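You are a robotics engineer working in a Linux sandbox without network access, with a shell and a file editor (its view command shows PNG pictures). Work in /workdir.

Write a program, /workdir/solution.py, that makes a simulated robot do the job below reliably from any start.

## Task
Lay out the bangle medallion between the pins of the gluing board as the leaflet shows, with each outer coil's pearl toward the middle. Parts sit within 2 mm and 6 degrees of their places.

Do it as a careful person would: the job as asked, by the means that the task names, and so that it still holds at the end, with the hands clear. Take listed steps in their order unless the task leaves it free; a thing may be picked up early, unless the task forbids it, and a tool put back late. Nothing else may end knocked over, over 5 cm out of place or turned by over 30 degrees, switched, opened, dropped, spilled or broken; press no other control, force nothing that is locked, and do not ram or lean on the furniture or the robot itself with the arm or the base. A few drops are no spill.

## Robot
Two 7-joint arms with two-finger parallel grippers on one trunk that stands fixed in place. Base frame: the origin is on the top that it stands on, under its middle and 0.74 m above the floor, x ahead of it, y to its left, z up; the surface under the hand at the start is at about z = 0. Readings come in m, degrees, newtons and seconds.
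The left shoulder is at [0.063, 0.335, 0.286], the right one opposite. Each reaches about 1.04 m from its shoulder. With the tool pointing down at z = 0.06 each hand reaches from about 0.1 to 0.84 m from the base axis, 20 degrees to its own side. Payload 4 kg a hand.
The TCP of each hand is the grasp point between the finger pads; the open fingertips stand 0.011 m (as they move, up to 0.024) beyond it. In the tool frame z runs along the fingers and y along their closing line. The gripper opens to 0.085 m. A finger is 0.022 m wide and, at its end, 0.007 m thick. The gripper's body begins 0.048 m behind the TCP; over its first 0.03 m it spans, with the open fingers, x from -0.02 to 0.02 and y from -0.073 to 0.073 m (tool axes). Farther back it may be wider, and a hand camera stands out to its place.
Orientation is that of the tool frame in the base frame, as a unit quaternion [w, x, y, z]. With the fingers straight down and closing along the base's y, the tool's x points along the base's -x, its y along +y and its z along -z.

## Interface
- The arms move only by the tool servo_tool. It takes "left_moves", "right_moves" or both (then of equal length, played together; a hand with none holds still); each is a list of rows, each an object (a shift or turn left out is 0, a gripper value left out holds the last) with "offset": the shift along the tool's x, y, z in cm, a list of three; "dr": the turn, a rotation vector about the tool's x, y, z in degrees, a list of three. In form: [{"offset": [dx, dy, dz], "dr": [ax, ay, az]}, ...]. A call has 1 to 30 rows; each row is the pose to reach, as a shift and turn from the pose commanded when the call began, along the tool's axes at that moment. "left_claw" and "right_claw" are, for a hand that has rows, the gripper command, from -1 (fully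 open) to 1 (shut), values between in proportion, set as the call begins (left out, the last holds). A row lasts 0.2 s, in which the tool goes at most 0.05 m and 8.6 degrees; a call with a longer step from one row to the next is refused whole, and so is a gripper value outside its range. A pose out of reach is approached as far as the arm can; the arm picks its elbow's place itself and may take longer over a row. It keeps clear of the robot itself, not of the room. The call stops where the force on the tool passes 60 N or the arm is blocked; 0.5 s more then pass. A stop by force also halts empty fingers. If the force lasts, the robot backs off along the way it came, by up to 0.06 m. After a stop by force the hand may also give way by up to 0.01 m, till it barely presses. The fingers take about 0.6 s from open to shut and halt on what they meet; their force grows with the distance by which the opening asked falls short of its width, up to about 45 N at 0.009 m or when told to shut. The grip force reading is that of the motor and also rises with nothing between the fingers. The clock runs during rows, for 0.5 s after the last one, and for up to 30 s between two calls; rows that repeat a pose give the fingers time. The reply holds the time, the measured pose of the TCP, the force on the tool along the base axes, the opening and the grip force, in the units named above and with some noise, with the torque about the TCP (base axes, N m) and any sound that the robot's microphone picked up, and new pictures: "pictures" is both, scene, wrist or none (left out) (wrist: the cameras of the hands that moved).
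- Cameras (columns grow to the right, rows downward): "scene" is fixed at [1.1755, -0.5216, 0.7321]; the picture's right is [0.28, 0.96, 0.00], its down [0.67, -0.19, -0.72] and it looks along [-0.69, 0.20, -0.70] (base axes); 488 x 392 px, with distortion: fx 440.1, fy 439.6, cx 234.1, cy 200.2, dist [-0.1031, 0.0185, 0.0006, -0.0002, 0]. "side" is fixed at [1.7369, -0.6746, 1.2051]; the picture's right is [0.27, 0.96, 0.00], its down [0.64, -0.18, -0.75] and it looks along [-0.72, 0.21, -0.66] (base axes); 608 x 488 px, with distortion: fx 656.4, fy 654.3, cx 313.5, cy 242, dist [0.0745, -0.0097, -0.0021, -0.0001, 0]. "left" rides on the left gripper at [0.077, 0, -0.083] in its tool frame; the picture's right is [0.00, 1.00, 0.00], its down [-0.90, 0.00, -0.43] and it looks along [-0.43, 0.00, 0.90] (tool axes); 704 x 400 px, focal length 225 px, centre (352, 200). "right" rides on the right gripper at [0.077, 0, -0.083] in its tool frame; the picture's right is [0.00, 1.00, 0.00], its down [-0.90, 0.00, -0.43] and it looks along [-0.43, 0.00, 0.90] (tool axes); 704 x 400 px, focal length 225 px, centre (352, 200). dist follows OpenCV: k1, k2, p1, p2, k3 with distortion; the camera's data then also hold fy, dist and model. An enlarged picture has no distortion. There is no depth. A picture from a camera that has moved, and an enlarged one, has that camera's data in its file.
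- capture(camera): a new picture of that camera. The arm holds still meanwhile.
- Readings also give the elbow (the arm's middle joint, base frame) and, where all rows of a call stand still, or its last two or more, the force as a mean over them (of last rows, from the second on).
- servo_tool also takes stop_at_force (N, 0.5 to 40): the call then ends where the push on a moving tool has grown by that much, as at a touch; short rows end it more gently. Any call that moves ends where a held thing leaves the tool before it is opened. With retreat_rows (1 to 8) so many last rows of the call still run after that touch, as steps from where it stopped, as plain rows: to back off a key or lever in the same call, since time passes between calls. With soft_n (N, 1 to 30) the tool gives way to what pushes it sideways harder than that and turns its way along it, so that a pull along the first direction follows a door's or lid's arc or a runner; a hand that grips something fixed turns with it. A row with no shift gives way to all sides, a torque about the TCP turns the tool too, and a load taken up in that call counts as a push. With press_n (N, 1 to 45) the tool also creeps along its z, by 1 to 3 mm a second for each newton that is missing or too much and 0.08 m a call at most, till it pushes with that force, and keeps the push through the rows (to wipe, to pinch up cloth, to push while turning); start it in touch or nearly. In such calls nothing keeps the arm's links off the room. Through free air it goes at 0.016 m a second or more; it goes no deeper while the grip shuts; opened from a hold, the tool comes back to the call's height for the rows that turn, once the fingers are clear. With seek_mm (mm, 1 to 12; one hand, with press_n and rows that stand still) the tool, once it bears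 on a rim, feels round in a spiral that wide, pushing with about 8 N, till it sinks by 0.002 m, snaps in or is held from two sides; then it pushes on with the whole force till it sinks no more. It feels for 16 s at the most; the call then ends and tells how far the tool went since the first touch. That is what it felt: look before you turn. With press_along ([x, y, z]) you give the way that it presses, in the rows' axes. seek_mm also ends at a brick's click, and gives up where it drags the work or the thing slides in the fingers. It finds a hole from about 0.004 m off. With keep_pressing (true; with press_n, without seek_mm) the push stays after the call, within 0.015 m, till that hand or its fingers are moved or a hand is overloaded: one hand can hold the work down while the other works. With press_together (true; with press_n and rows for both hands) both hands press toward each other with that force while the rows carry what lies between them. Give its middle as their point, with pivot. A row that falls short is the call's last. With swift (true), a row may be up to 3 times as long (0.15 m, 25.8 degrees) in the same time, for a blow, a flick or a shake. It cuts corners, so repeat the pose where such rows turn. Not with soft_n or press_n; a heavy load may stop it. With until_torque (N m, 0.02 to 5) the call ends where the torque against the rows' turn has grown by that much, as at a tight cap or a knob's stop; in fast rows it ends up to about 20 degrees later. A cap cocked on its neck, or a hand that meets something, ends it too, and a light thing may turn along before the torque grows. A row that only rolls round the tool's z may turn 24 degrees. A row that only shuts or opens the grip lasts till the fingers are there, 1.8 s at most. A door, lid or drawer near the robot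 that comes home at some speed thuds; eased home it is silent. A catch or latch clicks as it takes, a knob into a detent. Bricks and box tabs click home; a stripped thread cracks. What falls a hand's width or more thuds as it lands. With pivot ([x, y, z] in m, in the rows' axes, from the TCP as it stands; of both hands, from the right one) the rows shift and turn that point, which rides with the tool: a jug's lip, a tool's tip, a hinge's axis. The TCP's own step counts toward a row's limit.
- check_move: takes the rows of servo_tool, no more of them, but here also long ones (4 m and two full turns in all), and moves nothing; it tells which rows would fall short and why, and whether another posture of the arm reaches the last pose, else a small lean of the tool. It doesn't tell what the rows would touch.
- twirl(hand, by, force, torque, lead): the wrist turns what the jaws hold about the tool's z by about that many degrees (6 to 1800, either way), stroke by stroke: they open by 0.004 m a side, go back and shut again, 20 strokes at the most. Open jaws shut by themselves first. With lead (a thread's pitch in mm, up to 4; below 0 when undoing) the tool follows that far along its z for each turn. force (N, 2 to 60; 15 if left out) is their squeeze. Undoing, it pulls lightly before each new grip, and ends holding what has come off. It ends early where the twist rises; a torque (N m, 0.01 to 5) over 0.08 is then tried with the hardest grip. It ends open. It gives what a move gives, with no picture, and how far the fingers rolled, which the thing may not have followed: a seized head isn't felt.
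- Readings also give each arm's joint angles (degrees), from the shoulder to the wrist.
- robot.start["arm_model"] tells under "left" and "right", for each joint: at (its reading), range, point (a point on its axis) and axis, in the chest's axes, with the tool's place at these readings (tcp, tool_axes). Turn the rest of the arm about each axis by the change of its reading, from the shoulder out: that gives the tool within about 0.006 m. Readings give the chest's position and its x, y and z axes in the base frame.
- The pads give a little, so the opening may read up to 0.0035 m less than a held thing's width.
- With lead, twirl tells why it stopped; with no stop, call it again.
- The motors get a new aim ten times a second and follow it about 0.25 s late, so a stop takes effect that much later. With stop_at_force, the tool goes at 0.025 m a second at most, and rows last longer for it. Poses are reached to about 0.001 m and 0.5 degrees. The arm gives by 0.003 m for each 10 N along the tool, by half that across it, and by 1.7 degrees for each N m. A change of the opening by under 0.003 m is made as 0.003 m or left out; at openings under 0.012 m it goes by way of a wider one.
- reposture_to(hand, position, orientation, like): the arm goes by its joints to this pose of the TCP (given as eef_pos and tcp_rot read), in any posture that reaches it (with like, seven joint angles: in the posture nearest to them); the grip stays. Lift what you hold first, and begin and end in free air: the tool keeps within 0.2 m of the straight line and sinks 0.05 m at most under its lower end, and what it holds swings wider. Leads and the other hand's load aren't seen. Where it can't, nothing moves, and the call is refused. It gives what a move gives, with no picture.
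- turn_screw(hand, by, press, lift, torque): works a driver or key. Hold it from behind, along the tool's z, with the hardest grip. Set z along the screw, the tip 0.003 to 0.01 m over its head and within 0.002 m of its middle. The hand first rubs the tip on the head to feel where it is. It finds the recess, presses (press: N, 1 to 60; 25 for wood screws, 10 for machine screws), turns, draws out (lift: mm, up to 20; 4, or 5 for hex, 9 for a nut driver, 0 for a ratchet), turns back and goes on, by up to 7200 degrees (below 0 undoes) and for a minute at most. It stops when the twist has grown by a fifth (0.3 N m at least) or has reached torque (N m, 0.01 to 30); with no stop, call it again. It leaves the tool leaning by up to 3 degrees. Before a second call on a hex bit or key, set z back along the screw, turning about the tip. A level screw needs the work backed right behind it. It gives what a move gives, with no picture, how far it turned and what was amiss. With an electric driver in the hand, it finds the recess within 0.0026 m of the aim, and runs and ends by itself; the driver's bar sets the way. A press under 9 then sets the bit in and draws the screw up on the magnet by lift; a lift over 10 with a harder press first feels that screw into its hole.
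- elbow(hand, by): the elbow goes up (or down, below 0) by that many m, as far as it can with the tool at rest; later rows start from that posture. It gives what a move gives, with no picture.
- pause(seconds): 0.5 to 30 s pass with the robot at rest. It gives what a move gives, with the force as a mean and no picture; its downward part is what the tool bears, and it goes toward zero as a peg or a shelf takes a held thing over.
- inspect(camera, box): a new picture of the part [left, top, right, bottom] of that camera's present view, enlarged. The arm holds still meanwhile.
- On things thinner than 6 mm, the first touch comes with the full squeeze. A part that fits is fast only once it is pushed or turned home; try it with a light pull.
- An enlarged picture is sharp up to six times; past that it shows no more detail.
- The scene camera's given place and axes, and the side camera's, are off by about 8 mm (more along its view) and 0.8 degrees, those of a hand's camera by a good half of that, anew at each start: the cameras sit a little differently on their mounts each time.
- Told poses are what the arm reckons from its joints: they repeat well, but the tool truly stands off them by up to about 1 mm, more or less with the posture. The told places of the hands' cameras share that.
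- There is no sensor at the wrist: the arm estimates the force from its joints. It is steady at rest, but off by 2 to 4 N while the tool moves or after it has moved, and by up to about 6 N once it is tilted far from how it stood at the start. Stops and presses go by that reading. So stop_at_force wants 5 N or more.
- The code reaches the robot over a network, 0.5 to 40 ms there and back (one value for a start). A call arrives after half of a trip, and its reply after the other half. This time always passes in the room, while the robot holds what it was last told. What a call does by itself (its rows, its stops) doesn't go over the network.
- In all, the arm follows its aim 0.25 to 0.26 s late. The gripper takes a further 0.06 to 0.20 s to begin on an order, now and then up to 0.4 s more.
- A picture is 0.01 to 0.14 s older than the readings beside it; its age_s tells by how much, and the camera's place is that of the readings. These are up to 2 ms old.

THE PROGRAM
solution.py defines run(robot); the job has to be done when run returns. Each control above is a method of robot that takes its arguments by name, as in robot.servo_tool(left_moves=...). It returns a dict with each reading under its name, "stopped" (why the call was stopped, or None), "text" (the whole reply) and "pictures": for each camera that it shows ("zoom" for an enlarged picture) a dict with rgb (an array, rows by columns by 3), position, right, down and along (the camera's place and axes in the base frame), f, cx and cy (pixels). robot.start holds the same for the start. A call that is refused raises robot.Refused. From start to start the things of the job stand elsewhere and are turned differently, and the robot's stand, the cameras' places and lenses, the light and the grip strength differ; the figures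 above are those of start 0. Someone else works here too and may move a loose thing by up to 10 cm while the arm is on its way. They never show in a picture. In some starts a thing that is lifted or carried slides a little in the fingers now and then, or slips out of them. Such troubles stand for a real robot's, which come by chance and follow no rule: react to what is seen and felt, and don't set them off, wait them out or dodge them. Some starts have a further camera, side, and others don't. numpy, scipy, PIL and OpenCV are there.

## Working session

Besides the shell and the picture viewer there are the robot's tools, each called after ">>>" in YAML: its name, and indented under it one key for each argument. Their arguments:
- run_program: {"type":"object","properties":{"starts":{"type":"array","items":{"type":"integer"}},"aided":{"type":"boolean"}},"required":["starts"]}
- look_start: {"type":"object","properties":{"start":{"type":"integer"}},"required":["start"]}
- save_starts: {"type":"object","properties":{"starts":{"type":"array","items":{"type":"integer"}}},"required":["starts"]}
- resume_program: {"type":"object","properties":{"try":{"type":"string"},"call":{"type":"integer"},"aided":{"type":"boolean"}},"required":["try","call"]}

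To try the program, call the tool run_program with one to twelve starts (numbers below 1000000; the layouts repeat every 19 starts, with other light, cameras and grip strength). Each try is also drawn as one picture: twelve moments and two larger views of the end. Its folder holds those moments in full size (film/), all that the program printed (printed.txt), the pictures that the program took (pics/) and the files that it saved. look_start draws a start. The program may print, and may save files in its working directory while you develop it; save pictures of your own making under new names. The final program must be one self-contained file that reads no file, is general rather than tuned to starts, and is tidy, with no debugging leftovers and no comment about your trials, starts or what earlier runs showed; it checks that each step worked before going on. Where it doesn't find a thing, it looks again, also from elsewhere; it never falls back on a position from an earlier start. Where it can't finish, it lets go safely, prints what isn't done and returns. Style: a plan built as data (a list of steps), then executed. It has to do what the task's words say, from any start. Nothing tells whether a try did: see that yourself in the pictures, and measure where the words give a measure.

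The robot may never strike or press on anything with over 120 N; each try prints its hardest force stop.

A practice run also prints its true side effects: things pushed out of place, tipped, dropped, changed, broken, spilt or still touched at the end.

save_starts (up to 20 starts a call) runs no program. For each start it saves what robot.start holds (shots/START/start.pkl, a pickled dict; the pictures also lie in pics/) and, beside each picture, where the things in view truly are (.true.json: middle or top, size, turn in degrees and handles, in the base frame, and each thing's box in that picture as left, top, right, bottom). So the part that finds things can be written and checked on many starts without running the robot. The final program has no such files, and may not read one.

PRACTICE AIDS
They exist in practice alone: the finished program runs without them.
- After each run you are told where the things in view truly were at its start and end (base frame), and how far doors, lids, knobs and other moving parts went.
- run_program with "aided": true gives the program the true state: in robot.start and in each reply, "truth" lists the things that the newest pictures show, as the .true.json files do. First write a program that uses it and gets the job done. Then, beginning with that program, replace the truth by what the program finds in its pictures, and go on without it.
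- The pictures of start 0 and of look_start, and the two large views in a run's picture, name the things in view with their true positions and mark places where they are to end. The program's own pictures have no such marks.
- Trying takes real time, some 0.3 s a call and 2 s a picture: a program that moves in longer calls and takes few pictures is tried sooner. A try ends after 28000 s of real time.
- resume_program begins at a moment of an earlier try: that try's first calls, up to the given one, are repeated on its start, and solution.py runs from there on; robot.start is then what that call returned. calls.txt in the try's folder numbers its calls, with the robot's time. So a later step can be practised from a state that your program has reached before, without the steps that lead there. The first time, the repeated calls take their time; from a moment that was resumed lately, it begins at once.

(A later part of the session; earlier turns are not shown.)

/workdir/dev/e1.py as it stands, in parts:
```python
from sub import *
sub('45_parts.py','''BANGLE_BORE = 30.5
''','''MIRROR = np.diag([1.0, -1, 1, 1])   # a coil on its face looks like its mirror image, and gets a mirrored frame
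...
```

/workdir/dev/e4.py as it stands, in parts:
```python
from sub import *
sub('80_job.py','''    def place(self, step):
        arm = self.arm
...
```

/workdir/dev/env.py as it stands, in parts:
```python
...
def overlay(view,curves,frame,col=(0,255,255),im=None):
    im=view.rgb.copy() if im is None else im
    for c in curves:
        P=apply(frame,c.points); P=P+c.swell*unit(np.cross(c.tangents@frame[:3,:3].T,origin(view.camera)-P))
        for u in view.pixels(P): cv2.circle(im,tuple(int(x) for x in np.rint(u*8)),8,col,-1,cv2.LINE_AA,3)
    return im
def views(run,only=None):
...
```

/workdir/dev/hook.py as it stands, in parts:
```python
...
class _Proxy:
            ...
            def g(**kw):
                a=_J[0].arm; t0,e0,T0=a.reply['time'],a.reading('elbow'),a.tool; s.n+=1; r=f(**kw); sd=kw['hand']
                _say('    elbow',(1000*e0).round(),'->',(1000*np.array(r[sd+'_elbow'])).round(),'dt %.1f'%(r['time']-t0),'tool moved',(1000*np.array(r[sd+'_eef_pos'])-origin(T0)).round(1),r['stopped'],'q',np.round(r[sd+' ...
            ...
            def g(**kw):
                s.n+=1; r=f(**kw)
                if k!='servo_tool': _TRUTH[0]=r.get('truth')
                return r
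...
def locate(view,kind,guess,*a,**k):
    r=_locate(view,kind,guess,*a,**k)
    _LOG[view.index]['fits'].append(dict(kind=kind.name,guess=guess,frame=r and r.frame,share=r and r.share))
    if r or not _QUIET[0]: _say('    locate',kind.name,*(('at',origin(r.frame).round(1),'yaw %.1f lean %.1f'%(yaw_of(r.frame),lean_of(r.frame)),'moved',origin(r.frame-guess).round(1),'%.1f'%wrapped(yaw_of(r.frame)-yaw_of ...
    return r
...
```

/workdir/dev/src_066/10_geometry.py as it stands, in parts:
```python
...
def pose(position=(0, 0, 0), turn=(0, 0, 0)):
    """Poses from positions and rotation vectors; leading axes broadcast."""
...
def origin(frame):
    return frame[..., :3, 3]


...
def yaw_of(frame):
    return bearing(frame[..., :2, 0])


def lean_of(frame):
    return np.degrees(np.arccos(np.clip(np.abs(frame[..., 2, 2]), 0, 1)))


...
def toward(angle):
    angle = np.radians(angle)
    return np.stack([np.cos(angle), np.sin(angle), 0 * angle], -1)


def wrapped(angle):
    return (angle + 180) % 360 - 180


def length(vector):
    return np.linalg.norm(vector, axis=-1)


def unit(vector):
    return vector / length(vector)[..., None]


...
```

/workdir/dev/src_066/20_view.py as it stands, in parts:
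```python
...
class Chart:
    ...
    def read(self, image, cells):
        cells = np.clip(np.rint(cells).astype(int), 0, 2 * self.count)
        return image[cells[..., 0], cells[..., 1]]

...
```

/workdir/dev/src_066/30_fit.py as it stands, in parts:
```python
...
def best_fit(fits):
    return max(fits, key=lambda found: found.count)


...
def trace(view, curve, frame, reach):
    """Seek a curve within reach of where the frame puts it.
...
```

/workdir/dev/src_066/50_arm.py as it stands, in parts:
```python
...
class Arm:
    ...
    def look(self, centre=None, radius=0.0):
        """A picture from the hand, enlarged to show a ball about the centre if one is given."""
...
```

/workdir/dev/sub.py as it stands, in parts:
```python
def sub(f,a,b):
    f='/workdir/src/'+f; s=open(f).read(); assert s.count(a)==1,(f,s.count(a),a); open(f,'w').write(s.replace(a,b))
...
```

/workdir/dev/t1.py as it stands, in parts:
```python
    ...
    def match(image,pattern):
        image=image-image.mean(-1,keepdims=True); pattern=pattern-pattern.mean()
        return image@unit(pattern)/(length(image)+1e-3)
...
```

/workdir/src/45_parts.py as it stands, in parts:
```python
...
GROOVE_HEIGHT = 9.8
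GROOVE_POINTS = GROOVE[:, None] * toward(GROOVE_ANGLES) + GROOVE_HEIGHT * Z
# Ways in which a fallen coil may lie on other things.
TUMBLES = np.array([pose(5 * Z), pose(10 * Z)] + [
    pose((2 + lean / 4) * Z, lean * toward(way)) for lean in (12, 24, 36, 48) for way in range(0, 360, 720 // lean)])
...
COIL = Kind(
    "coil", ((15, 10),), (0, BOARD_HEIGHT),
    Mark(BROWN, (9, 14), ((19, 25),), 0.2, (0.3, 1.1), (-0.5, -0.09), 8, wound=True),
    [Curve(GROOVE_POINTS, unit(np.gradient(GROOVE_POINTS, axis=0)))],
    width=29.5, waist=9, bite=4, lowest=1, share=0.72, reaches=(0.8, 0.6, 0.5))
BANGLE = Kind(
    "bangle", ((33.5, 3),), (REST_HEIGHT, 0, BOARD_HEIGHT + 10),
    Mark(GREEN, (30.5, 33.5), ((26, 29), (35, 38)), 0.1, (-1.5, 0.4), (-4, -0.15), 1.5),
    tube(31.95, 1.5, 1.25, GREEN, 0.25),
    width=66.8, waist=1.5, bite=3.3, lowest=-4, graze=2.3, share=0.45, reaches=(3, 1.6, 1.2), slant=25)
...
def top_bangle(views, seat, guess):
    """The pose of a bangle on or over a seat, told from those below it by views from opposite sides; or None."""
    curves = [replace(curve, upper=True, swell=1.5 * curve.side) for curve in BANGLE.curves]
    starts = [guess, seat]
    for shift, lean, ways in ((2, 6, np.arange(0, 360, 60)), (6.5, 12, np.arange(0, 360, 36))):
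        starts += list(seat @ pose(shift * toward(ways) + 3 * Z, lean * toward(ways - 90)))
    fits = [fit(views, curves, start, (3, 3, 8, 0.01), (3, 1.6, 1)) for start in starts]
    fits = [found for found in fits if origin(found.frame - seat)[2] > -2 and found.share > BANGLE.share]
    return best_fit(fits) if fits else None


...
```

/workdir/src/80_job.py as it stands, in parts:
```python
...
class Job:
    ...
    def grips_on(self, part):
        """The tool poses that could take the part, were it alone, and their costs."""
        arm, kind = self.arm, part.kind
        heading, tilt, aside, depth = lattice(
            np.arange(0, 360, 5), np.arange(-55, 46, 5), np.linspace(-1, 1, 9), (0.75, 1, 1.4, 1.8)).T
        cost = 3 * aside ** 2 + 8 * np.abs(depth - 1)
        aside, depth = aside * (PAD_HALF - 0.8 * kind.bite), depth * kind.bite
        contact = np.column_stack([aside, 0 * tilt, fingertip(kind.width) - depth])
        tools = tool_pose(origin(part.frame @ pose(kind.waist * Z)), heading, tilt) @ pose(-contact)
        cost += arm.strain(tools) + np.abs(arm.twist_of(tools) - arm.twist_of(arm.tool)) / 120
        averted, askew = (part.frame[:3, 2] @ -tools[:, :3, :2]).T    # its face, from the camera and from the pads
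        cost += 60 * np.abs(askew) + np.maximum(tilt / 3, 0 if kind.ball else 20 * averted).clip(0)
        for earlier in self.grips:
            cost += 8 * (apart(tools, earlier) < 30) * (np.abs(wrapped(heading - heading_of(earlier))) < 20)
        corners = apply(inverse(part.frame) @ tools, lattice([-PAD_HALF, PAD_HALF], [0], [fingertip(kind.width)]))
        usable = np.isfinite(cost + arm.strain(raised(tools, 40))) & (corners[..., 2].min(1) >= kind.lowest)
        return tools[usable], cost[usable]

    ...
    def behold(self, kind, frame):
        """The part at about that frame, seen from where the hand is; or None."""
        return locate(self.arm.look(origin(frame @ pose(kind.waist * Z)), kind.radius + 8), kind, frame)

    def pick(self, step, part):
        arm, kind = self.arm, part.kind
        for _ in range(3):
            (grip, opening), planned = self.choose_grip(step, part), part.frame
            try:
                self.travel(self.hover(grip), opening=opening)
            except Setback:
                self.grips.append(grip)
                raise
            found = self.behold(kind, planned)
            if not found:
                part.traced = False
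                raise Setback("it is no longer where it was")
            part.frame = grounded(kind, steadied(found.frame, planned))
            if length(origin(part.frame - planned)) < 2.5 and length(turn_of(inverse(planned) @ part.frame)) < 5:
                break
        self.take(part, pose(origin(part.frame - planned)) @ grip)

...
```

>>> run_program:
  starts: [1,3,4,18]
  aided: true

```text
start 1: the program ran to its end; ended at 581 s after 472 calls; force stops 0; side effects: none; picture: runs/069_start1/film.png
truly, at the start (base frame, m): pink centre piece middle [0.471, -0.198, 0.006], turned -44.0 degrees; pearl coil middle [0.626, -0.338, 0.005], turned -53.0 degrees; pearl coil middle [0.658, -0.469, 0.005], turned 154.0 degrees; pearl coil middle [0.626, -0.521, 0.005], turned -130.0 degrees; pearl coil middle [0.735, -0.457, 0.005], turned -51.0 degrees; pearl coil middle [0.564, -0.565, 0.005], turned 78.0 degrees; pearl coil middle [0.624, -0.606, 0.005], turned -108.0 degrees; pearl coil middle [0.518, -0.627, 0.005], turned 147.0 degrees; pearl coil middle [0.682, -0.566, 0.005], turned 64.0 degrees; thin bangle middle [0.347, -0.234, 0.018], turned 138.0 degrees; thin bangle middle [0.281, -0.306, 0.018], turned 138.0 degrees; thin bangle middle [0.215, -0.379, 0.018], turned 138.0 degrees; hanging ring middle [0.387, -0.317, 0.004], turned 105.0 degrees; tight pompom middle [0.304, -0.405, 0.017], turned -93.0 degrees; medallion leaflet middle [0.223, -0.666, 0.133], turned 137.0 degrees; gluing board middle [0.497, -0.451, 0.016], turned 135.0 degrees
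truly, at the end (base frame, m): pink centre piece middle [0.497, -0.451, 0.024], turned -74.0 degrees; pearl coil middle [0.531, -0.416, 0.024], turned 44.0 degrees; pearl coil middle [0.546, -0.451, 0.023], turned -2.0 degrees; pearl coil middle [0.53, -0.485, 0.024], turned -44.0 degrees; pearl coil middle [0.448, -0.451, 0.023], turned 180.0 degrees; pearl coil middle [0.463, -0.486, 0.023], turned -135.0 degrees; pearl coil middle [0.497, -0.402, 0.023], turned 90.0 degrees; pearl coil middle [0.496, -0.5, 0.023], turned -92.0 degrees; pearl coil middle [0.462, -0.416, 0.023], turned 135.0 degrees; thin bangle middle [0.347, -0.234, 0.018], turned 138.0 degrees; thin bangle middle [0.281, -0.306, 0.018], turned 138.0 degrees; thin bangle middle [0.215, -0.379, 0.018], turned 138.0 degrees; loose pearl middle [0.468, -0.291, 0.017], turned 144.0 degrees; hanging ring middle [0.387, -0.317, 0.004], turned 105.0 degrees; tight pompom middle [0.304, -0.405, 0.017], turned -93.0 degrees; gluing board middle [0.497, -0.451, 0.016], turned 135.0 degrees
coil 3: the fingers closed on nothing.
coil 8: it doesn't lie on its seat yet.
real 380 s, 151 pictures

start 3: the program ran to its end; ended at 738 s after 608 calls; force stops 0; side effects: none; picture: runs/069_start3/film.png
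truly, at the start (base frame, m): pink centre piece middle [0.46, -0.265, 0.006], turned 142.0 degrees; pearl coil middle [0.683, -0.399, 0.005], turned -58.0 degrees; pearl coil middle [0.717, -0.478, 0.005], turned -163.0 degrees; pearl coil middle [0.608, -0.501, 0.005], turned -153.0 degrees; pearl coil middle [0.652, -0.467, 0.005], turned -60.0 degrees; pearl coil middle [0.571, -0.574, 0.005], turned 91.0 degrees; pearl coil middle [0.683, -0.597, 0.005], turned -111.0 degrees; pearl coil middle [0.528, -0.621, 0.005], turned 153.0 degrees; pearl coil middle [0.658, -0.653, 0.005], turned 32.0 degrees; thin bangle middle [0.384, -0.176, 0.018], turned 135.0 degrees; thin bangle middle [0.315, -0.245, 0.018], turned 135.0 degrees; thin bangle middle [0.246, -0.315, 0.018], turned 135.0 degrees; loose pearl middle [0.414, -0.347, 0.017], turned 132.0 degrees; hanging ring middle [0.341, -0.418, 0.004], turned 139.0 degrees; tight pompom middle [0.581, -0.293, 0.017], turned -172.0 degrees; medallion leaflet middle [0.291, -0.598, 0.133], turned 133.0 degrees
truly, at the end (base frame, m): pink centre piece middle [0.497, -0.451, 0.024], turned 119.0 degrees; pearl coil middle [0.545, -0.451, 0.023], turned 3.0 degrees; pearl coil middle [0.532, -0.416, 0.023], turned 45.0 degrees; pearl coil middle [0.496, -0.5, 0.023], turned -89.0 degrees; pearl coil middle [0.531, -0.485, 0.023], turned -42.0 degrees; pearl coil middle [0.462, -0.485, 0.023], turned -137.0 degrees; pearl coil middle [0.463, -0.405, 0.025], turned -101.0 degrees; pearl coil middle [0.496, -0.402, 0.023], turned 90.0 degrees; pearl coil middle [0.658, -0.653, 0.005], turned 32.0 degrees; thin bangle middle [0.384, -0.176, 0.018], turned 135.0 degrees; thin bangle middle [0.315, -0.245, 0.018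], turned 135.0 degrees; thin bangle middle [0.246, -0.315, 0.018], turned 135.0 degrees; loose pearl middle [0.414, -0.347, 0.017], turned 132.0 degrees; hanging ring middle [0.341, -0.418, 0.004], turned 139.0 degrees; tight pompom middle [0.581, -0.293, 0.017], turned -172.0 degrees; gluing board middle [0.496, -0.451, 0.016], turned 135.0 degrees
coil 5: it isn't to be seen in the fingers.
coil 6: it isn't to be seen in the fingers.
coil 6: it doesn't lie on its seat yet.
coil 7: it is no longer where it was.
coil 7: it is no longer where it was.
coil 7: it is no longer where it was.
coil 7: it is no longer where it was.
coil 7: it is no longer where it was.
coil 7: it is no longer where it was.
coil 7: it is no longer where it was.
coil 7: it is no longer where it was.
coil 7: it is no longer where it was.
coil 7: it is no longer where it was.
STOP the coil 7 can't be laid
real 516 s, 203 pictures

start 4: the program ran to its end; ended at 789 s after 572 calls; force stops 0; side effects: none; picture: runs/069_start4/film.png
truly, at the start (base frame, m): pink centre piece middle [0.493, -0.253, 0.006], turned -163.0 degrees; pearl coil middle [0.659, -0.469, 0.005], turned -72.0 degrees; pearl coil middle [0.737, -0.492, 0.005], turned 161.0 degrees; pearl coil middle [0.629, -0.515, 0.005], turned -152.0 degrees; pearl coil middle [0.694, -0.565, 0.005], turned -23.0 degrees; pearl coil middle [0.548, -0.567, 0.005], turned 67.0 degrees; pearl coil middle [0.607, -0.606, 0.005], turned -108.0 degrees; pearl coil middle [0.492, -0.629, 0.005], turned 36.0 degrees; pearl coil middle [0.642, -0.668, 0.005], turned 57.0 degrees; thin bangle middle [0.389, -0.163, 0.018], turned 135.0 degrees; thin bangle middle [0.32, -0.232, 0.018], turned 135.0 degrees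; thin bangle middle [0.251, -0.302, 0.018], turned 135.0 degrees; hanging ring middle [0.346, -0.383, 0.004], turned -23.0 degrees; tight pompom middle [0.251, -0.431, 0.017], turned 74.0 degrees; medallion leaflet middle [0.27, -0.652, 0.133], turned 135.0 degrees; bangle rest middle [0.32, -0.232, 0.008], turned 135.0 degrees
truly, at the end (base frame, m): pink centre piece middle [0.497, -0.451, 0.024], turned 174.0 degrees; pearl coil middle [0.546, -0.451, 0.023], turned 1.0 degrees; pearl coil middle [0.497, -0.402, 0.023], turned 90.0 degrees; pearl coil middle [0.532, -0.486, 0.023], turned -44.0 degrees; pearl coil middle [0.448, -0.45, 0.023], turned 178.0 degrees; pearl coil middle [0.462, -0.484, 0.024], turned -138.0 degrees; pearl coil middle [0.531, -0.416, 0.023], turned 44.0 degrees; pearl coil middle [0.497, -0.5, 0.023], turned -90.0 degrees; pearl coil middle [0.462, -0.416, 0.023], turned 135.0 degrees; thin bangle middle [0.389, -0.163, 0.018], turned 135.0 degrees; thin bangle middle [0.32, -0.232, 0.018], turned 135.0 degrees; thin bangle middle [0.251, -0.302, 0.018], turned 135.0 degrees; hanging ring middle [0.346, -0.383, 0.004], turned -23.0 degrees; tight pompom middle [0.251, -0.431, 0.017], turned 74.0 degrees; gluing board middle [0.496, -0.451, 0.016], turned 135.0 degrees; pearl stand middle [0.403, -0.307, 0.007], turned 128.0 degrees
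coil 2: the fingers closed on nothing.
coil 2: the fingers closed on nothing.
coil 2: it doesn't lie on its seat yet.
coil 4: it doesn't lie on its seat yet.
coil 5: it isn't to be seen in the fingers.
coil 6: it is no longer where it was.
coil 6: it is no longer where it was.
real 567 s, 192 pictures

start 18: the program ran to its end; ended at 1420 s after 1015 calls; force stops 0; side effects: none; picture: runs/069_start18/film.png
truly, at the start (base frame, m): pink centre piece middle [0.306, 0.448, 0.006], turned -119.0 degrees; pearl coil middle [0.404, 0.622, 0.005], turned 23.0 degrees; pearl coil middle [0.532, 0.678, 0.005], turned -133.0 degrees; pearl coil middle [0.536, 0.587, 0.005], turned -40.0 degrees; pearl coil middle [0.601, 0.669, 0.005], turned 47.0 degrees; pearl coil middle [0.501, 0.627, 0.005], turned -165.0 degrees; pearl coil middle [0.6, 0.557, 0.005], turned -16.0 degrees; pearl coil middle [0.668, 0.484, 0.005], turned -135.0 degrees; pearl coil middle [0.672, 0.566, 0.005], turned 97.0 degrees; thin bangle middle [0.237, 0.339, 0.018], turned -134.0 degrees; thin bangle middle [0.307, 0.271, 0.018], turned -134.0 degrees; thin bangle middle [0.377, 0.202, 0.018], turned -134.0 degrees; loose pearl middle [0.323, 0.351, 0.017], turned -162.0 degrees; hanging ring middle [0.39, 0.379, 0.004], turned -51.0 degrees; tight pompom middle [0.461, 0.247, 0.017], turned -20.0 degrees; gluing board middle [0.486, 0.461, 0.016], turned -135.0 degrees
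truly, at the end (base frame, m): pink centre piece middle [0.485, 0.461, 0.024], turned -129.0 degrees; pearl coil middle [0.484, 0.51, 0.023], turned 88.0 degrees; pearl coil middle [0.451, 0.495, 0.024], turned 134.0 degrees; pearl coil middle [0.535, 0.461, 0.023], turned -1.0 degrees; pearl coil middle [0.45, 0.427, 0.023], turned -135.0 degrees; pearl coil middle [0.486, 0.412, 0.023], turned -88.0 degrees; pearl coil middle [0.519, 0.427, 0.023], turned -45.0 degrees; pearl coil middle [0.521, 0.497, 0.023], turned 47.0 degrees; pearl coil middle [0.436, 0.463, 0.023], turned -180.0 degrees; thin bangle middle [0.237, 0.339, 0.018], turned -134.0 degrees; thin bangle middle [0.307, 0.271, 0.018], turned -134.0 degrees; thin bangle middle [0.377, 0.202, 0.018], turned -134.0 degrees; loose pearl middle [0.323, 0.351, 0.017], turned -162.0 degrees; hanging ring middle [0.39, 0.379, 0.004], turned -51.0 degrees; tight pompom middle [0.461, 0.247, 0.017], turned -20.0 degrees; gluing board middle [0.485, 0.462, 0.016], turned -135.0 degrees
coil 3: it isn't to be seen in the fingers.
coil 3: it doesn't go down between the pins.
coil 3: it isn't to be seen in the fingers.
coil 3: it doesn't lie on its seat yet.
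coil 3: it isn't to be seen in the fingers.
coil 3: it isn't to be seen in the fingers.
coil 3: it doesn't lie on its seat yet.
coil 6: the fingers closed on nothing.
coil 6: it isn't to be seen in the fingers.
coil 6: it isn't to be seen in the fingers.
coil 6: the fingers closed on nothing.
coil 6: the fingers closed on nothing.
coil 6: the fingers closed on nothing.
coil 6: it doesn't lie on its seat yet.
drop the fingers closed on nothing
real 980 s, 324 pictures
```

```bash
cd /workdir; awk '/== coil 7/{p=1} p' runs/069_start3/trace.txt | grep -v 'survey\|elbow\|refit\|recovered' | cut -c1-150 | head -40
```

```text
== coil 7
  view 109 look_down_at c404 t480 p[ 425.4 -465.2   99.7] h-120 tw259 lean0 wr408 q [-20  28   0 115   0  37  80] F [-0.9 -1.7  0.7] op 84.7/0
    locate coil at [ 463.8 -406.    19.1] yaw 78.5 lean 0.0 moved [3.7 0.7 1.1] 78.5 share 0.98/122 TRUTH d[ 0.8 -1. ] z1 dyaw -0.5 tilt 9
    made out [ 463.77 -405.99   19.08    0.      0.     78.55    1.  ] cpu 0.1
  grip p[ 457.  -402.1   49. ] h150 tw160 lean0 wr412 op 42.5 held [ 7.8  0.  30. ] cpu 1.8
  view 110 pick c406 t485 p[ 456.6 -402.5   72. ] h150 tw160 lean0 wr417 q [  7  34  25 114 -23  38   2] F [-1.2  0.8  0.1] op 42.9/0
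    locate coil NONE
!! pick it is no longer where it was
  view 111 look_down_at c410 t488 p[ 437.3 -416.7   99.4] h150 tw162 lean0 wr407 q [  6  29  26 116 -20  40   3] F [-1.9  0.9  0.2] op 85.3/0
  view 112 look_down_at c412 t490 p[ 399.5 -382.4  100.9] h160 tw168 lean0 wr367 q [  9  24  24 123 -17  35   7] F [-0.3  0.5  0.1] op 85.3/0
    locate coil at [ 463.5 -406.5   19.5] yaw 78.1 lean 0.0 moved [-0.2 -0.5  0.4] -0.5 share 1.00/124 TRUTH d[ 0.5 -1.5] z1 dyaw -0.9 tilt 9
    made out [ 463.53 -406.53   19.45    0.      0.     78.09    1.  ] cpu 0.1
  grip p[ 456.8 -402.6   49.4] h150 tw160 lean0 wr412 op 42.5 held [ 7.8  0.  30. ] cpu 1.3
  view 113 pick c414 t493 p[ 456.8 -403.5   72.1] h150 tw160 lean0 wr417 q [  6  34  24 114 -22  37   2] F [-1.6  0.9  0.3] op 42.3/0
    locate coil NONE
!! pick it is no longer where it was
  view 114 look_down_at c418 t496 p[ 438.  -416.5   99.4] h150 tw162 lean0 wr409 q [  6  29  26 115 -20  40   2] F [-0.7  1.7  0.9] op 85.3/0
  view 123 look_down_at c436 t519 p[ 463.2 -338.2   99.5] h90 tw90 lean0 wr427 q [ 16  31  24 112 -18  42 -71] F [-1.7  0.9  0.9] op 85.3/0
    locate coil at [ 463.5 -406.3   19.6] yaw 78.3 lean 0.0 moved [ 0.2 -0.6  1.6] 78.3 share 0.99/123 TRUTH d[ 0.5 -1.3] z2 dyaw -0.7 tilt 9
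    made out [ 463.48 -406.33   19.62    0.     -0.     78.31    1.  ] cpu 0.1
  grip p[ 456.7 -402.4   49.6] h150 tw160 lean0 wr412 op 42.5 held [ 7.8 -0.  30. ] cpu 1.2
  view 124 pick c438 t523 p[ 457.3 -402.    72.4] h150 tw160 lean0 wr418 q [ -6  32   6 113  -5  35 -14] F [-1.3  0.7  0.4] op 42.3/0
    locate coil NONE
!! pick it is no longer where it was
  view 125 look_down_at c442 t526 p[ 436.9 -416.3   99.7] h150 tw162 lean0 wr407 q [ -9  28   6 115  -5  38 -12] F [-1.7  0.1  1.9] op 85.3/0
  view 134 look_down_at c459 t548 p[ 464.2 -338.7   99.4] h90 tw90 lean0 wr424 q [ 11  30  17 112 -13  40 -76] F [-1.7  0.8  1.1] op 85.3/0
    locate coil at [ 463.7 -406.6   19.7] yaw 78.3 lean 0.0 moved [-0.4 -0.4  1.7] 78.3 share 0.99/123 TRUTH d[ 0.7 -1.6] z2 dyaw -0.7 tilt 9
    made out [ 463.71 -406.59   19.66    0.     -0.     78.31    1.  ] cpu 0.1
  grip p[ 457.  -402.7   49.6] h150 tw160 lean0 wr412 op 42.5 held [ 7.8 -0.  30. ] cpu 1.5
  view 135 pick c461 t552 p[ 457.2 -403.4   72.1] h150 tw160 lean0 wr418 q [-10  33   0 113   0  35 -20] F [-2.1  1.   1.5] op 42.3/0
    locate coil NONE
!! pick it is no longer where it was
  view 136 look_down_at c465 t555 p[ 437.2 -417.1   99.5] h150 tw162 lean0 wr408 q [-14  28   0 115   0  38 -17] F [0.  0.1 0.3] op 85.3/0
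  view 145 look_down_at c482 t578 p[ 462.4 -337.7   99.6] h90 tw91 lean0 wr424 q [  5  29   9 112  -7  39 -82] F [-1.8  1.   1.2] op 85.3/0
    locate coil at [ 463.7 -406.4   19.4] yaw 78.3 lean 0.0 moved [ 0.8 -0.5  1.4] 78.3 share 0.99/123 TRUTH d[ 0.7 -1.4] z1 dyaw -0.7 tilt 9
    made out [ 463.74 -406.38   19.39    0.     -0.     78.27    1.  ] cpu 0.1
  grip p[ 458.5 -403.4   49. ] h150 tw161 lean5 wr438 op 42.5 held [ 8.6 -0.  28.9] cpu 1.5
  view 146 pick c484 t582 p[ 457.9 -402.8   74. ] h150 tw161 lean5 wr443 q [-18  35  -8 108   5  42 -23] F [-1.7  0.8 -0.1] op 42.9/0
    locate coil NONE
!! pick it is no longer where it was
```

```bash
cd /workdir/dev; cat > t124.py <<'E'
from env import *
import re
L=[]
for run in ('069_start3','069_start4','069_start18','069_start1'):
    T=open(f'/workdir/runs/{run}/trace.txt').read().split('\n'); ns=[]
    for i,l in enumerate(T):
        if 'locate coil NONE' in l:
            m=re.match(r'\s+view (\d+) (\w+)',T[i-1])
            if m: ns.append(int(m.group(1)))
    if run=='069_start3': ns=[n for n in ns if n<=113]
    V=views(run,lambda i,e:i in ns)
    for n in ns:
        v=V[n]; g=v.e['fits'][0]['guess']
        t=min([t for t in v.e['truth'] if t['name']=='pearl coil'],key=lambda t:length(1000*np.array(t['centre'])-origin(g)))
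        s=COIL.share; object.__setattr__(COIL,'share',0.05)
        f=locate(v,COIL,g); fs=[locate(v,COIL,g@pose(5*Z)@pose(turn=l*toward(w))@pose(-5*Z)) for l in (12,24) for w in range(0,360,60)]; b=best_fit(filter(None,fs))
        object.__setattr__(COIL,'share',s)
        face=lambda fr:unit(origin(v.camera)-origin(fr@pose(9*Z)))@fr[:3,2]
        print(run,n,v.tag,'truth tilt',t['tilt'],'guess lean %.0f'%lean_of(g),'facing %.2f'%face(g),'| plain %.2f lean %.0f'%(f.share,lean_of(f.frame)),'| best %.2f lean %.0f facing %.2f'%(b.share,lean_of(b.frame),face(b.frame)))
        im=cv2.resize(overlay(v,COIL.curves,g),(440,250),interpolation=cv2.INTER_AREA); cv2.putText(im,run[-2:]+' %d'%n,(3,14),0,0.5,(255,0,0),2); L.append(im)
while len(L)%4: L.append(0*L[0])
cv2.imwrite('a.png',np.vstack([np.hstack(L[i:i+4]) for i in range(0,len(L),4)])[...,::-1])
E
python t124.py
```

```text
069_start3 71 check_hold truth tilt 5 guess lean 0 facing 0.81 | plain 0.67 lean 0 | best 0.73 lean 8 facing 0.73
069_start3 86 check_hold truth tilt 4 guess lean 0 facing 0.68 | plain 0.49 lean 3 | best 0.67 lean 7 facing 0.75
069_start3 110 pick truth tilt 9 guess lean 0 facing 0.88 | plain 0.69 lean 0 | best 1.00 lean 8 facing 0.94
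069_start3 113 pick truth tilt 9 guess lean 0 facing 0.88 | plain 0.69 lean 0 | best 1.00 lean 9 facing 0.94
069_start4 92 check_hold truth tilt 3 guess lean 0 facing 0.77 | plain 0.60 lean 0 | best 0.66 lean 7 facing 0.85
069_start4 107 pick truth tilt 18 guess lean 14 facing 0.90 | plain 0.35 lean 14 | best 0.98 lean 17 facing 0.86
069_start4 110 pick truth tilt 18 guess lean 15 facing 0.67 | plain 0.37 lean 15 | best 0.99 lean 17 facing 0.96
069_start18 88 check_hold truth tilt 23 guess lean 0 facing 0.75 | plain 0.40 lean 0 | best 0.96 lean 25 facing 0.96
069_start18 107 measure truth tilt 24 guess lean 0 facing 0.90 | plain 0.48 lean 13 | best 0.52 lean 12 facing 0.81
069_start18 114 check_hold truth tilt 22 guess lean 0 facing 0.87 | plain 0.64 lean 8 | best 1.00 lean 22 facing 0.97
069_start18 130 check_hold truth tilt 21 guess lean 0 facing 0.95 | plain 0.62 lean 0 | best 0.96 lean 24 facing 0.99
069_start18 184 check_hold truth tilt 7 guess lean 0 facing 0.78 | plain 0.62 lean 0 | best 0.69 lean 12 facing 0.82
069_start18 197 check_hold truth tilt 6 guess lean 0 facing 0.79 | plain 0.58 lean 0 | best 0.99 lean 6 facing 0.81
```

View /workdir/dev/a.png

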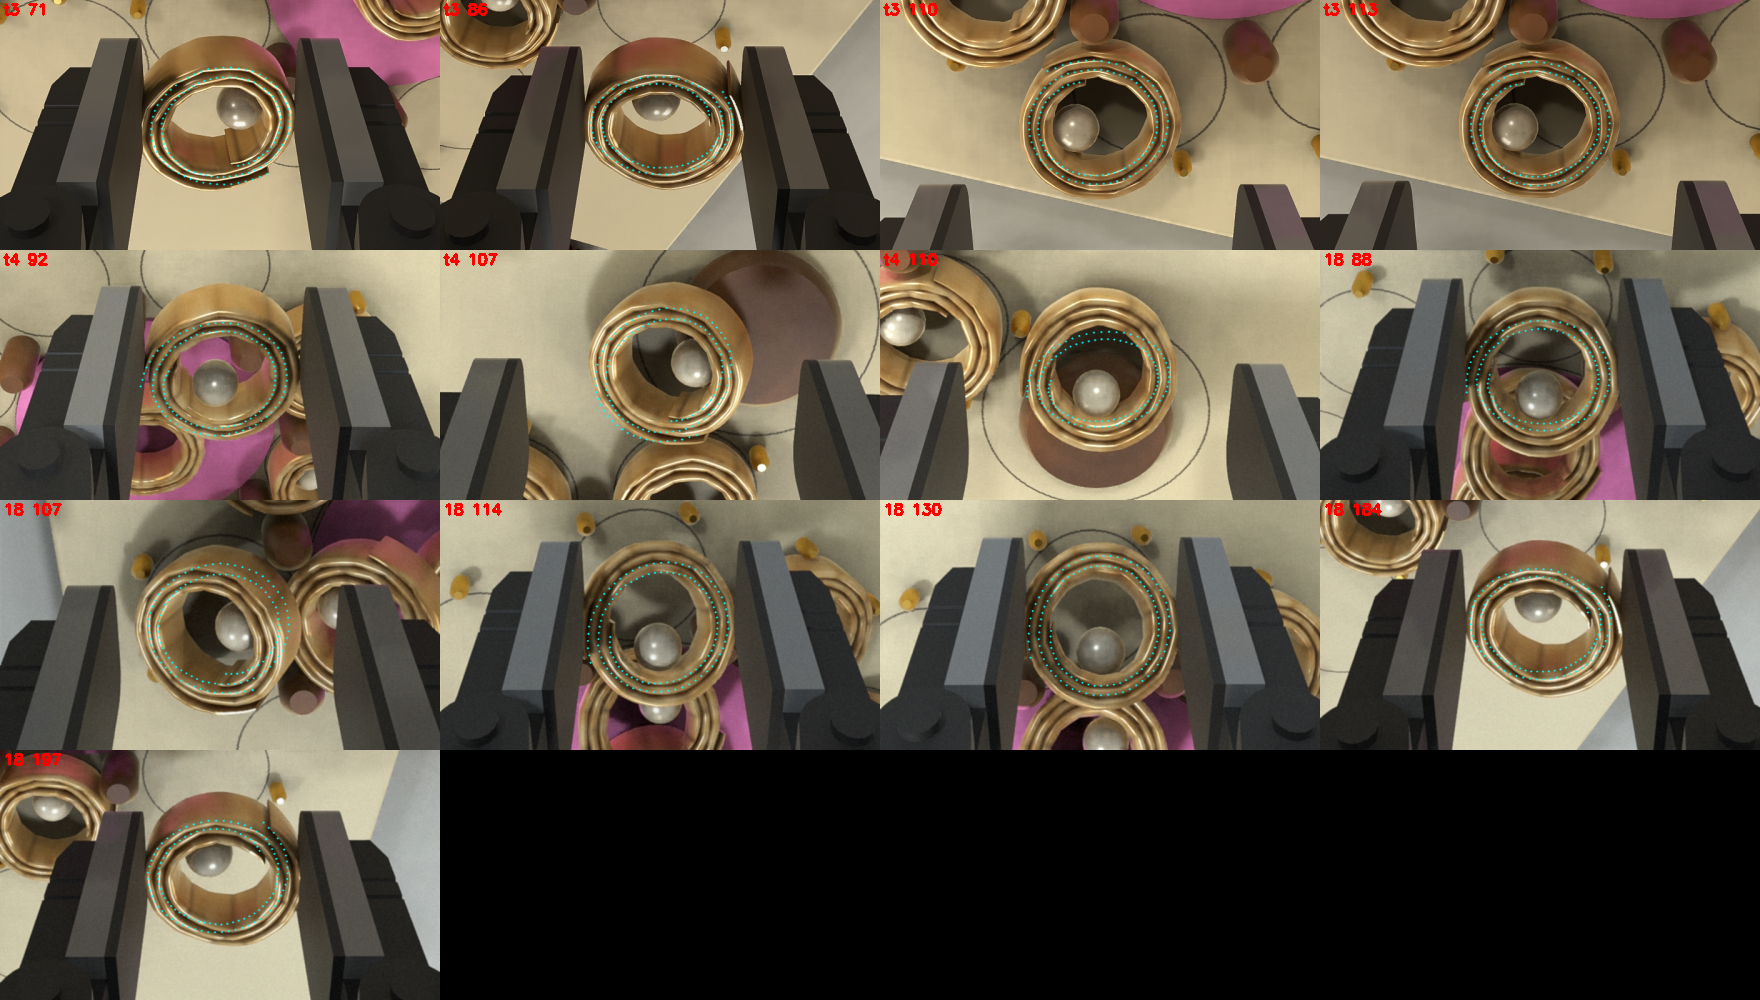

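```bash
cd /workdir; for r in 069_start1 069_start4 069_start18; do grep -B6 "!! pick the fingers closed on nothing" runs/$r/trace.txt | grep -v "made out\|view\|elbow" | cut -c1-165; done
```

```text
    locate coil at [ 536.3 -491.7   22.6] yaw 53.5 lean 17.2 moved [-0.2  0.2  0.3] 0.2 share 0.99/123 TRUTH d[ 0.3 -1.7] z5 dyaw -0.5 tilt 17
  seated coil 3 False [-7.7  1.   5. ] lean 17.2 yaw -81.7
  grip p[ 534.5 -489.9   53.6] h155 tw171 lean20 wr400 op 42.5 held [-8.4  0.8 29.9] cpu 1.3
    locate coil at [ 536.6 -492.2   23.2] yaw 54.0 lean 17.2 moved [ 0.2 -0.5  0.6] 0.5 share 0.93/115 TRUTH d[ 0.6 -2.2] z5 dyaw -0.0 tilt 17
    lower True err [-0.2 -0.2 -0.5] F [-2.2 -0.3  2.6]
!! pick the fingers closed on nothing
    locate coil at [ 497.2 -515.9   23.6] yaw -141.1 lean 20.3 moved [-0.4 -0.2  0.6] -141.1 share 0.96/119 TRUTH d[1.2 3.1] z8 dyaw -1.1 tilt 21
  grip p[ 498.5 -517.4   54.3] h-130 tw262 lean15 wr464 op 42.5 held [-7.7 -2.  29.7] cpu 5.0
    locate coil at [ 497.2 -515.9   23.8] yaw -140.3 lean 20.3 moved [-0.  -0.   0.2] 0.7 share 0.90/112 TRUTH d[1.2 3.1] z8 dyaw -0.3 tilt 21
    lower True err [ 0.1 -0.  -0.4] F [-2.1 -0.8  2.9]
!! pick the fingers closed on nothing
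--
  grip p[ 499.7 -528.3   52.5] h-90 tw304 lean20 wr536 op 42.5 held [ 0.  0. 30.] cpu 7.7
    locate coil at [ 499.8 -517.3   25.1] yaw -140.5 lean 20.3 moved [0.1 0.7 0.7] -0.5 share 0.90/112 TRUTH d[0.8 3.7] z9 dyaw -1.5 tilt 18
    lower True err [-0.1  0.4  0.5] F [-2.5 -2.4  1.3]
!! pick the fingers closed on nothing
  grip p[430.7 430.2  51.1] h-155 tw189 lean10 wr441 op 42.5 held [ 8.   0.9 28.9] cpu 3.3
    locate coil at [434.4 430.9  21.5] yaw -81.6 lean 10.8 moved [0.8 0.3 0.3] -0.8 share 0.99/123 TRUTH d[-0.6 -1.1] z5 dyaw -1.6 tilt 11
    lower True err [-0.4  0.2  0.2] F [0.  0.7 2.5]
    STOPPED stopped in row 4 (left hand): the held thing left the tool; the commanded pose is now the measured one p[433.1 430.   53.6] h-155 tw190 lean10 wr442 goal
!! pick the fingers closed on nothing
--
  grip p[432.2 437.1  53.2] h175 tw155 lean15 wr319 op 42.5 held [-10.2   2.3  29.3] cpu 7.3
    locate coil at [430.3 435.4  22.1] yaw -78.1 lean 14.6 moved [ 0.5  0.4 -0.1] 0.8 share 1.00/124 TRUTH d[-0.7 -1.6] z5 dyaw 0.9 tilt 14
    lower True err [ 0.2 -0.2  0.1] F [1.7 1.3 1.6]
    STOPPED stopped in row 3 (left hand): the held thing left the tool; the commanded pose is now the measured one p[432.9 434.8  54.8] h175 tw155 lean15 wr318 goal 
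!! pick the fingers closed on nothing
--
    locate coil at [430.6 436.4  22.2] yaw -78.0 lean 14.6 moved [0.4 1.  0.1] 0.5 share 0.98/121 TRUTH d[-1.4 -1.6] z5 dyaw -0.0 tilt 13
  grip p[427.4 436.6  52.9] h-150 tw193 lean10 wr439 op 42.5 held [ 7.9  1.8 29.8] cpu 6.2
    locate coil at [431.1 436.7  21.4] yaw -79.0 lean 14.6 moved [ 0.4  0.3 -0.8] -1.0 share 0.97/120 TRUTH d[-0.9 -1.3] z4 dyaw -1.0 tilt 13
    lower True err [ 0.1 -0.3 -0.3] F [-0.3  0.9  0.7]
!! pick the fingers closed on nothing
--
  grip p[430.3 437.4  53.3] h85 tw59 lean15 wr424 op 42.5 held [-7.9  0.1 30. ] cpu 5.9
    locate coil at [430.4 436.9  22.6] yaw -75.7 lean 14.6 moved [ 0.2 -0.3  0.3] 0.8 share 0.93/115 TRUTH d[-0.6 -2.1] z6 dyaw 1.3 tilt 13
    lower True err [-0.3 -0.3  0. ] F [0.6 1.2 1.1]
!! pick the fingers closed on nothing
--
    locate coil at [492.3 475.9  26.1] yaw 5.9 lean 27.7 moved [ 0.2 -0.2  0.7] 10.3 share 0.91/113 TRUTH d[-1.7 -3.1] z10 dyaw -0.1 tilt 29
  grip p[493.9 483.1  55.5] h95 tw62 lean25 wr508 op 42.5 held [-6.   2.2 29.7] cpu 2.6
    locate coil at [492.1 476.1  26.4] yaw 5.9 lean 27.7 moved [-0.2  0.2  0.3] -0.0 share 0.91/113 TRUTH d[-1.9 -2.9] z10 dyaw -0.1 tilt 29
    lower True err [ 0.1 -0.5 -0. ] F [-1.   1.1  1.3]
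!! pick the fingers closed on nothing
```

```bash
cd /workdir/dev; cat > e5.py <<'E'
from sub import *
sub('30_fit.py','''    return max(fits, key=lambda found: found.count)
''','''    return max(filter(None, fits), key=lambda found: found.count, default=None)
''')
sub('45_parts.py','''    fits = [found for found in fits if origin(found.frame - seat)[2] > -2 and found.share > BANGLE.share]
    return best_fit(fits) if fits else None
''','''    return best_fit(found for found in fits if origin(found.frame - seat)[2] > -2 and found.share > BANGLE.share)
''')
sub('45_parts.py','''# Ways in which a fallen coil may lie on other things.
''','''# Ways in which a coil may lean from where it was seen, and in which a fallen one may lie on other things.
LEANS = np.array([pose(GROOVE_HEIGHT * Z, lean * toward(way)) @ pose(-GROOVE_HEIGHT * Z)
                  for lean in (6, 12, 18, 24, 30) for way in range(0, 360, 360 // (3 + lean // 2))])
''')
sub('80_job.py','''        return locate(self.arm.look(origin(frame @ pose(kind.waist * Z)), kind.radius + 8), kind, frame)
''','''        view = self.arm.look(origin(frame @ pose(kind.waist * Z)), kind.radius + 8)
        leans = LEANS if kind is COIL else ()
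        return locate(view, kind, frame) or best_fit(locate(view, kind, frame @ lean) for lean in leans)
''')
sub('80_job.py','''        cost = 3 * aside ** 2 + 8 * np.abs(depth - 1)
''','''        wobbly = kind is COIL and lean_of(part.frame) > 5
        cost = 3 * aside ** 2 + 8 * np.abs(depth - (1.8 if wobbly else 1))
''')
sub('80_job.py','''            if not found:
                part.traced = False
''','''            if not found:
                part.traced = False
                self.grips.append(grip)
''')
E
python e5.py; ./build.sh dev dev/x17.py; awk 'length>120' ../src/*.py
cat > t125.py <<'E'
from env import *
import re
for run in ('069_start3','069_start4','069_start18'):
    T=open(f'/workdir/runs/{run}/trace.txt').read().split('\n'); ns=[]
    for i,l in enumerate(T):
        if 'locate coil NONE' in l:
            m=re.match(r'\s+view (\d+) (\w+)',T[i-1])
            if m: ns.append(int(m.group(1)))
    if run=='069_start3': ns=[n for n in ns if n<=113]
    V=views(run,lambda i,e:i in ns)
    for n in ns:
        v=V[n]; g=v.e['fits'][0]['guess']
        t=min([t for t in v.e['truth'] if t['name']=='pearl coil'],key=lambda t:length(1000*np.array(t['centre'])-origin(g)))
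        t0=time.time(); b=best_fit(locate(v,COIL,g@l) for l in LEANS)
        print(run,n,v.tag,'truth tilt',t['tilt'],b and 'best %.2f lean %.0f dyaw %.0f d %s'%(b.share,lean_of(b.frame),wrapped(yaw_of(b.frame)-180-t['yaw']),(origin(b.frame@pose(5*Z))-1000*np.array(t['centre'])).round(1)),'%.1fs'%(time.time()-t0))
E
python t125.py
```

```text
1833 solution.py
069_start3 71 check_hold truth tilt 5 best 0.92 lean 4 dyaw -1 d [-0.1  0.3 -0.1] 4.7s
069_start3 86 check_hold truth tilt 4 best 0.94 lean 5 dyaw 3 d [ 0.1  1.1 -0.2] 4.6s
069_start3 110 pick truth tilt 9 best 1.00 lean 9 dyaw -1 d [ 0.3 -1.2  0.7] 4.8s
069_start3 113 pick truth tilt 9 best 1.00 lean 9 dyaw -2 d [ 0.3 -1.3  0.3] 4.8s
069_start4 92 check_hold truth tilt 3 best 0.92 lean 4 dyaw 1 d [ 0.7  0.6 -0.2] 4.8s
069_start4 107 pick truth tilt 18 best 0.98 lean 18 dyaw -0 d [ 0.1 -0.3  0.6] 4.9s
069_start4 110 pick truth tilt 18 best 0.99 lean 16 dyaw 5 d [1.7 0.  0.9] 5.1s
069_start18 88 check_hold truth tilt 23 best 0.98 lean 25 dyaw -2 d [-0.6 -1.  -0.9] 5.1s
069_start18 107 measure truth tilt 24 best 0.96 lean 24 dyaw -1 d [-0.2 -0.6  0.9] 5.1s
069_start18 114 check_hold truth tilt 22 best 1.00 lean 22 dyaw -0 d [0.1 0.8 0.9] 5.1s
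069_start18 130 check_hold truth tilt 21 best 0.98 lean 20 dyaw 3 d [0.3 0.1 0.2] 4.8s
069_start18 184 check_hold truth tilt 7 best 0.98 lean 7 dyaw 2 d [-0.7 -1.3 -0.1] 5.2s
069_start18 197 check_hold truth tilt 6 best 1.00 lean 6 dyaw 1 d [-2.1 -0.6 -0.7] 5.0s
```

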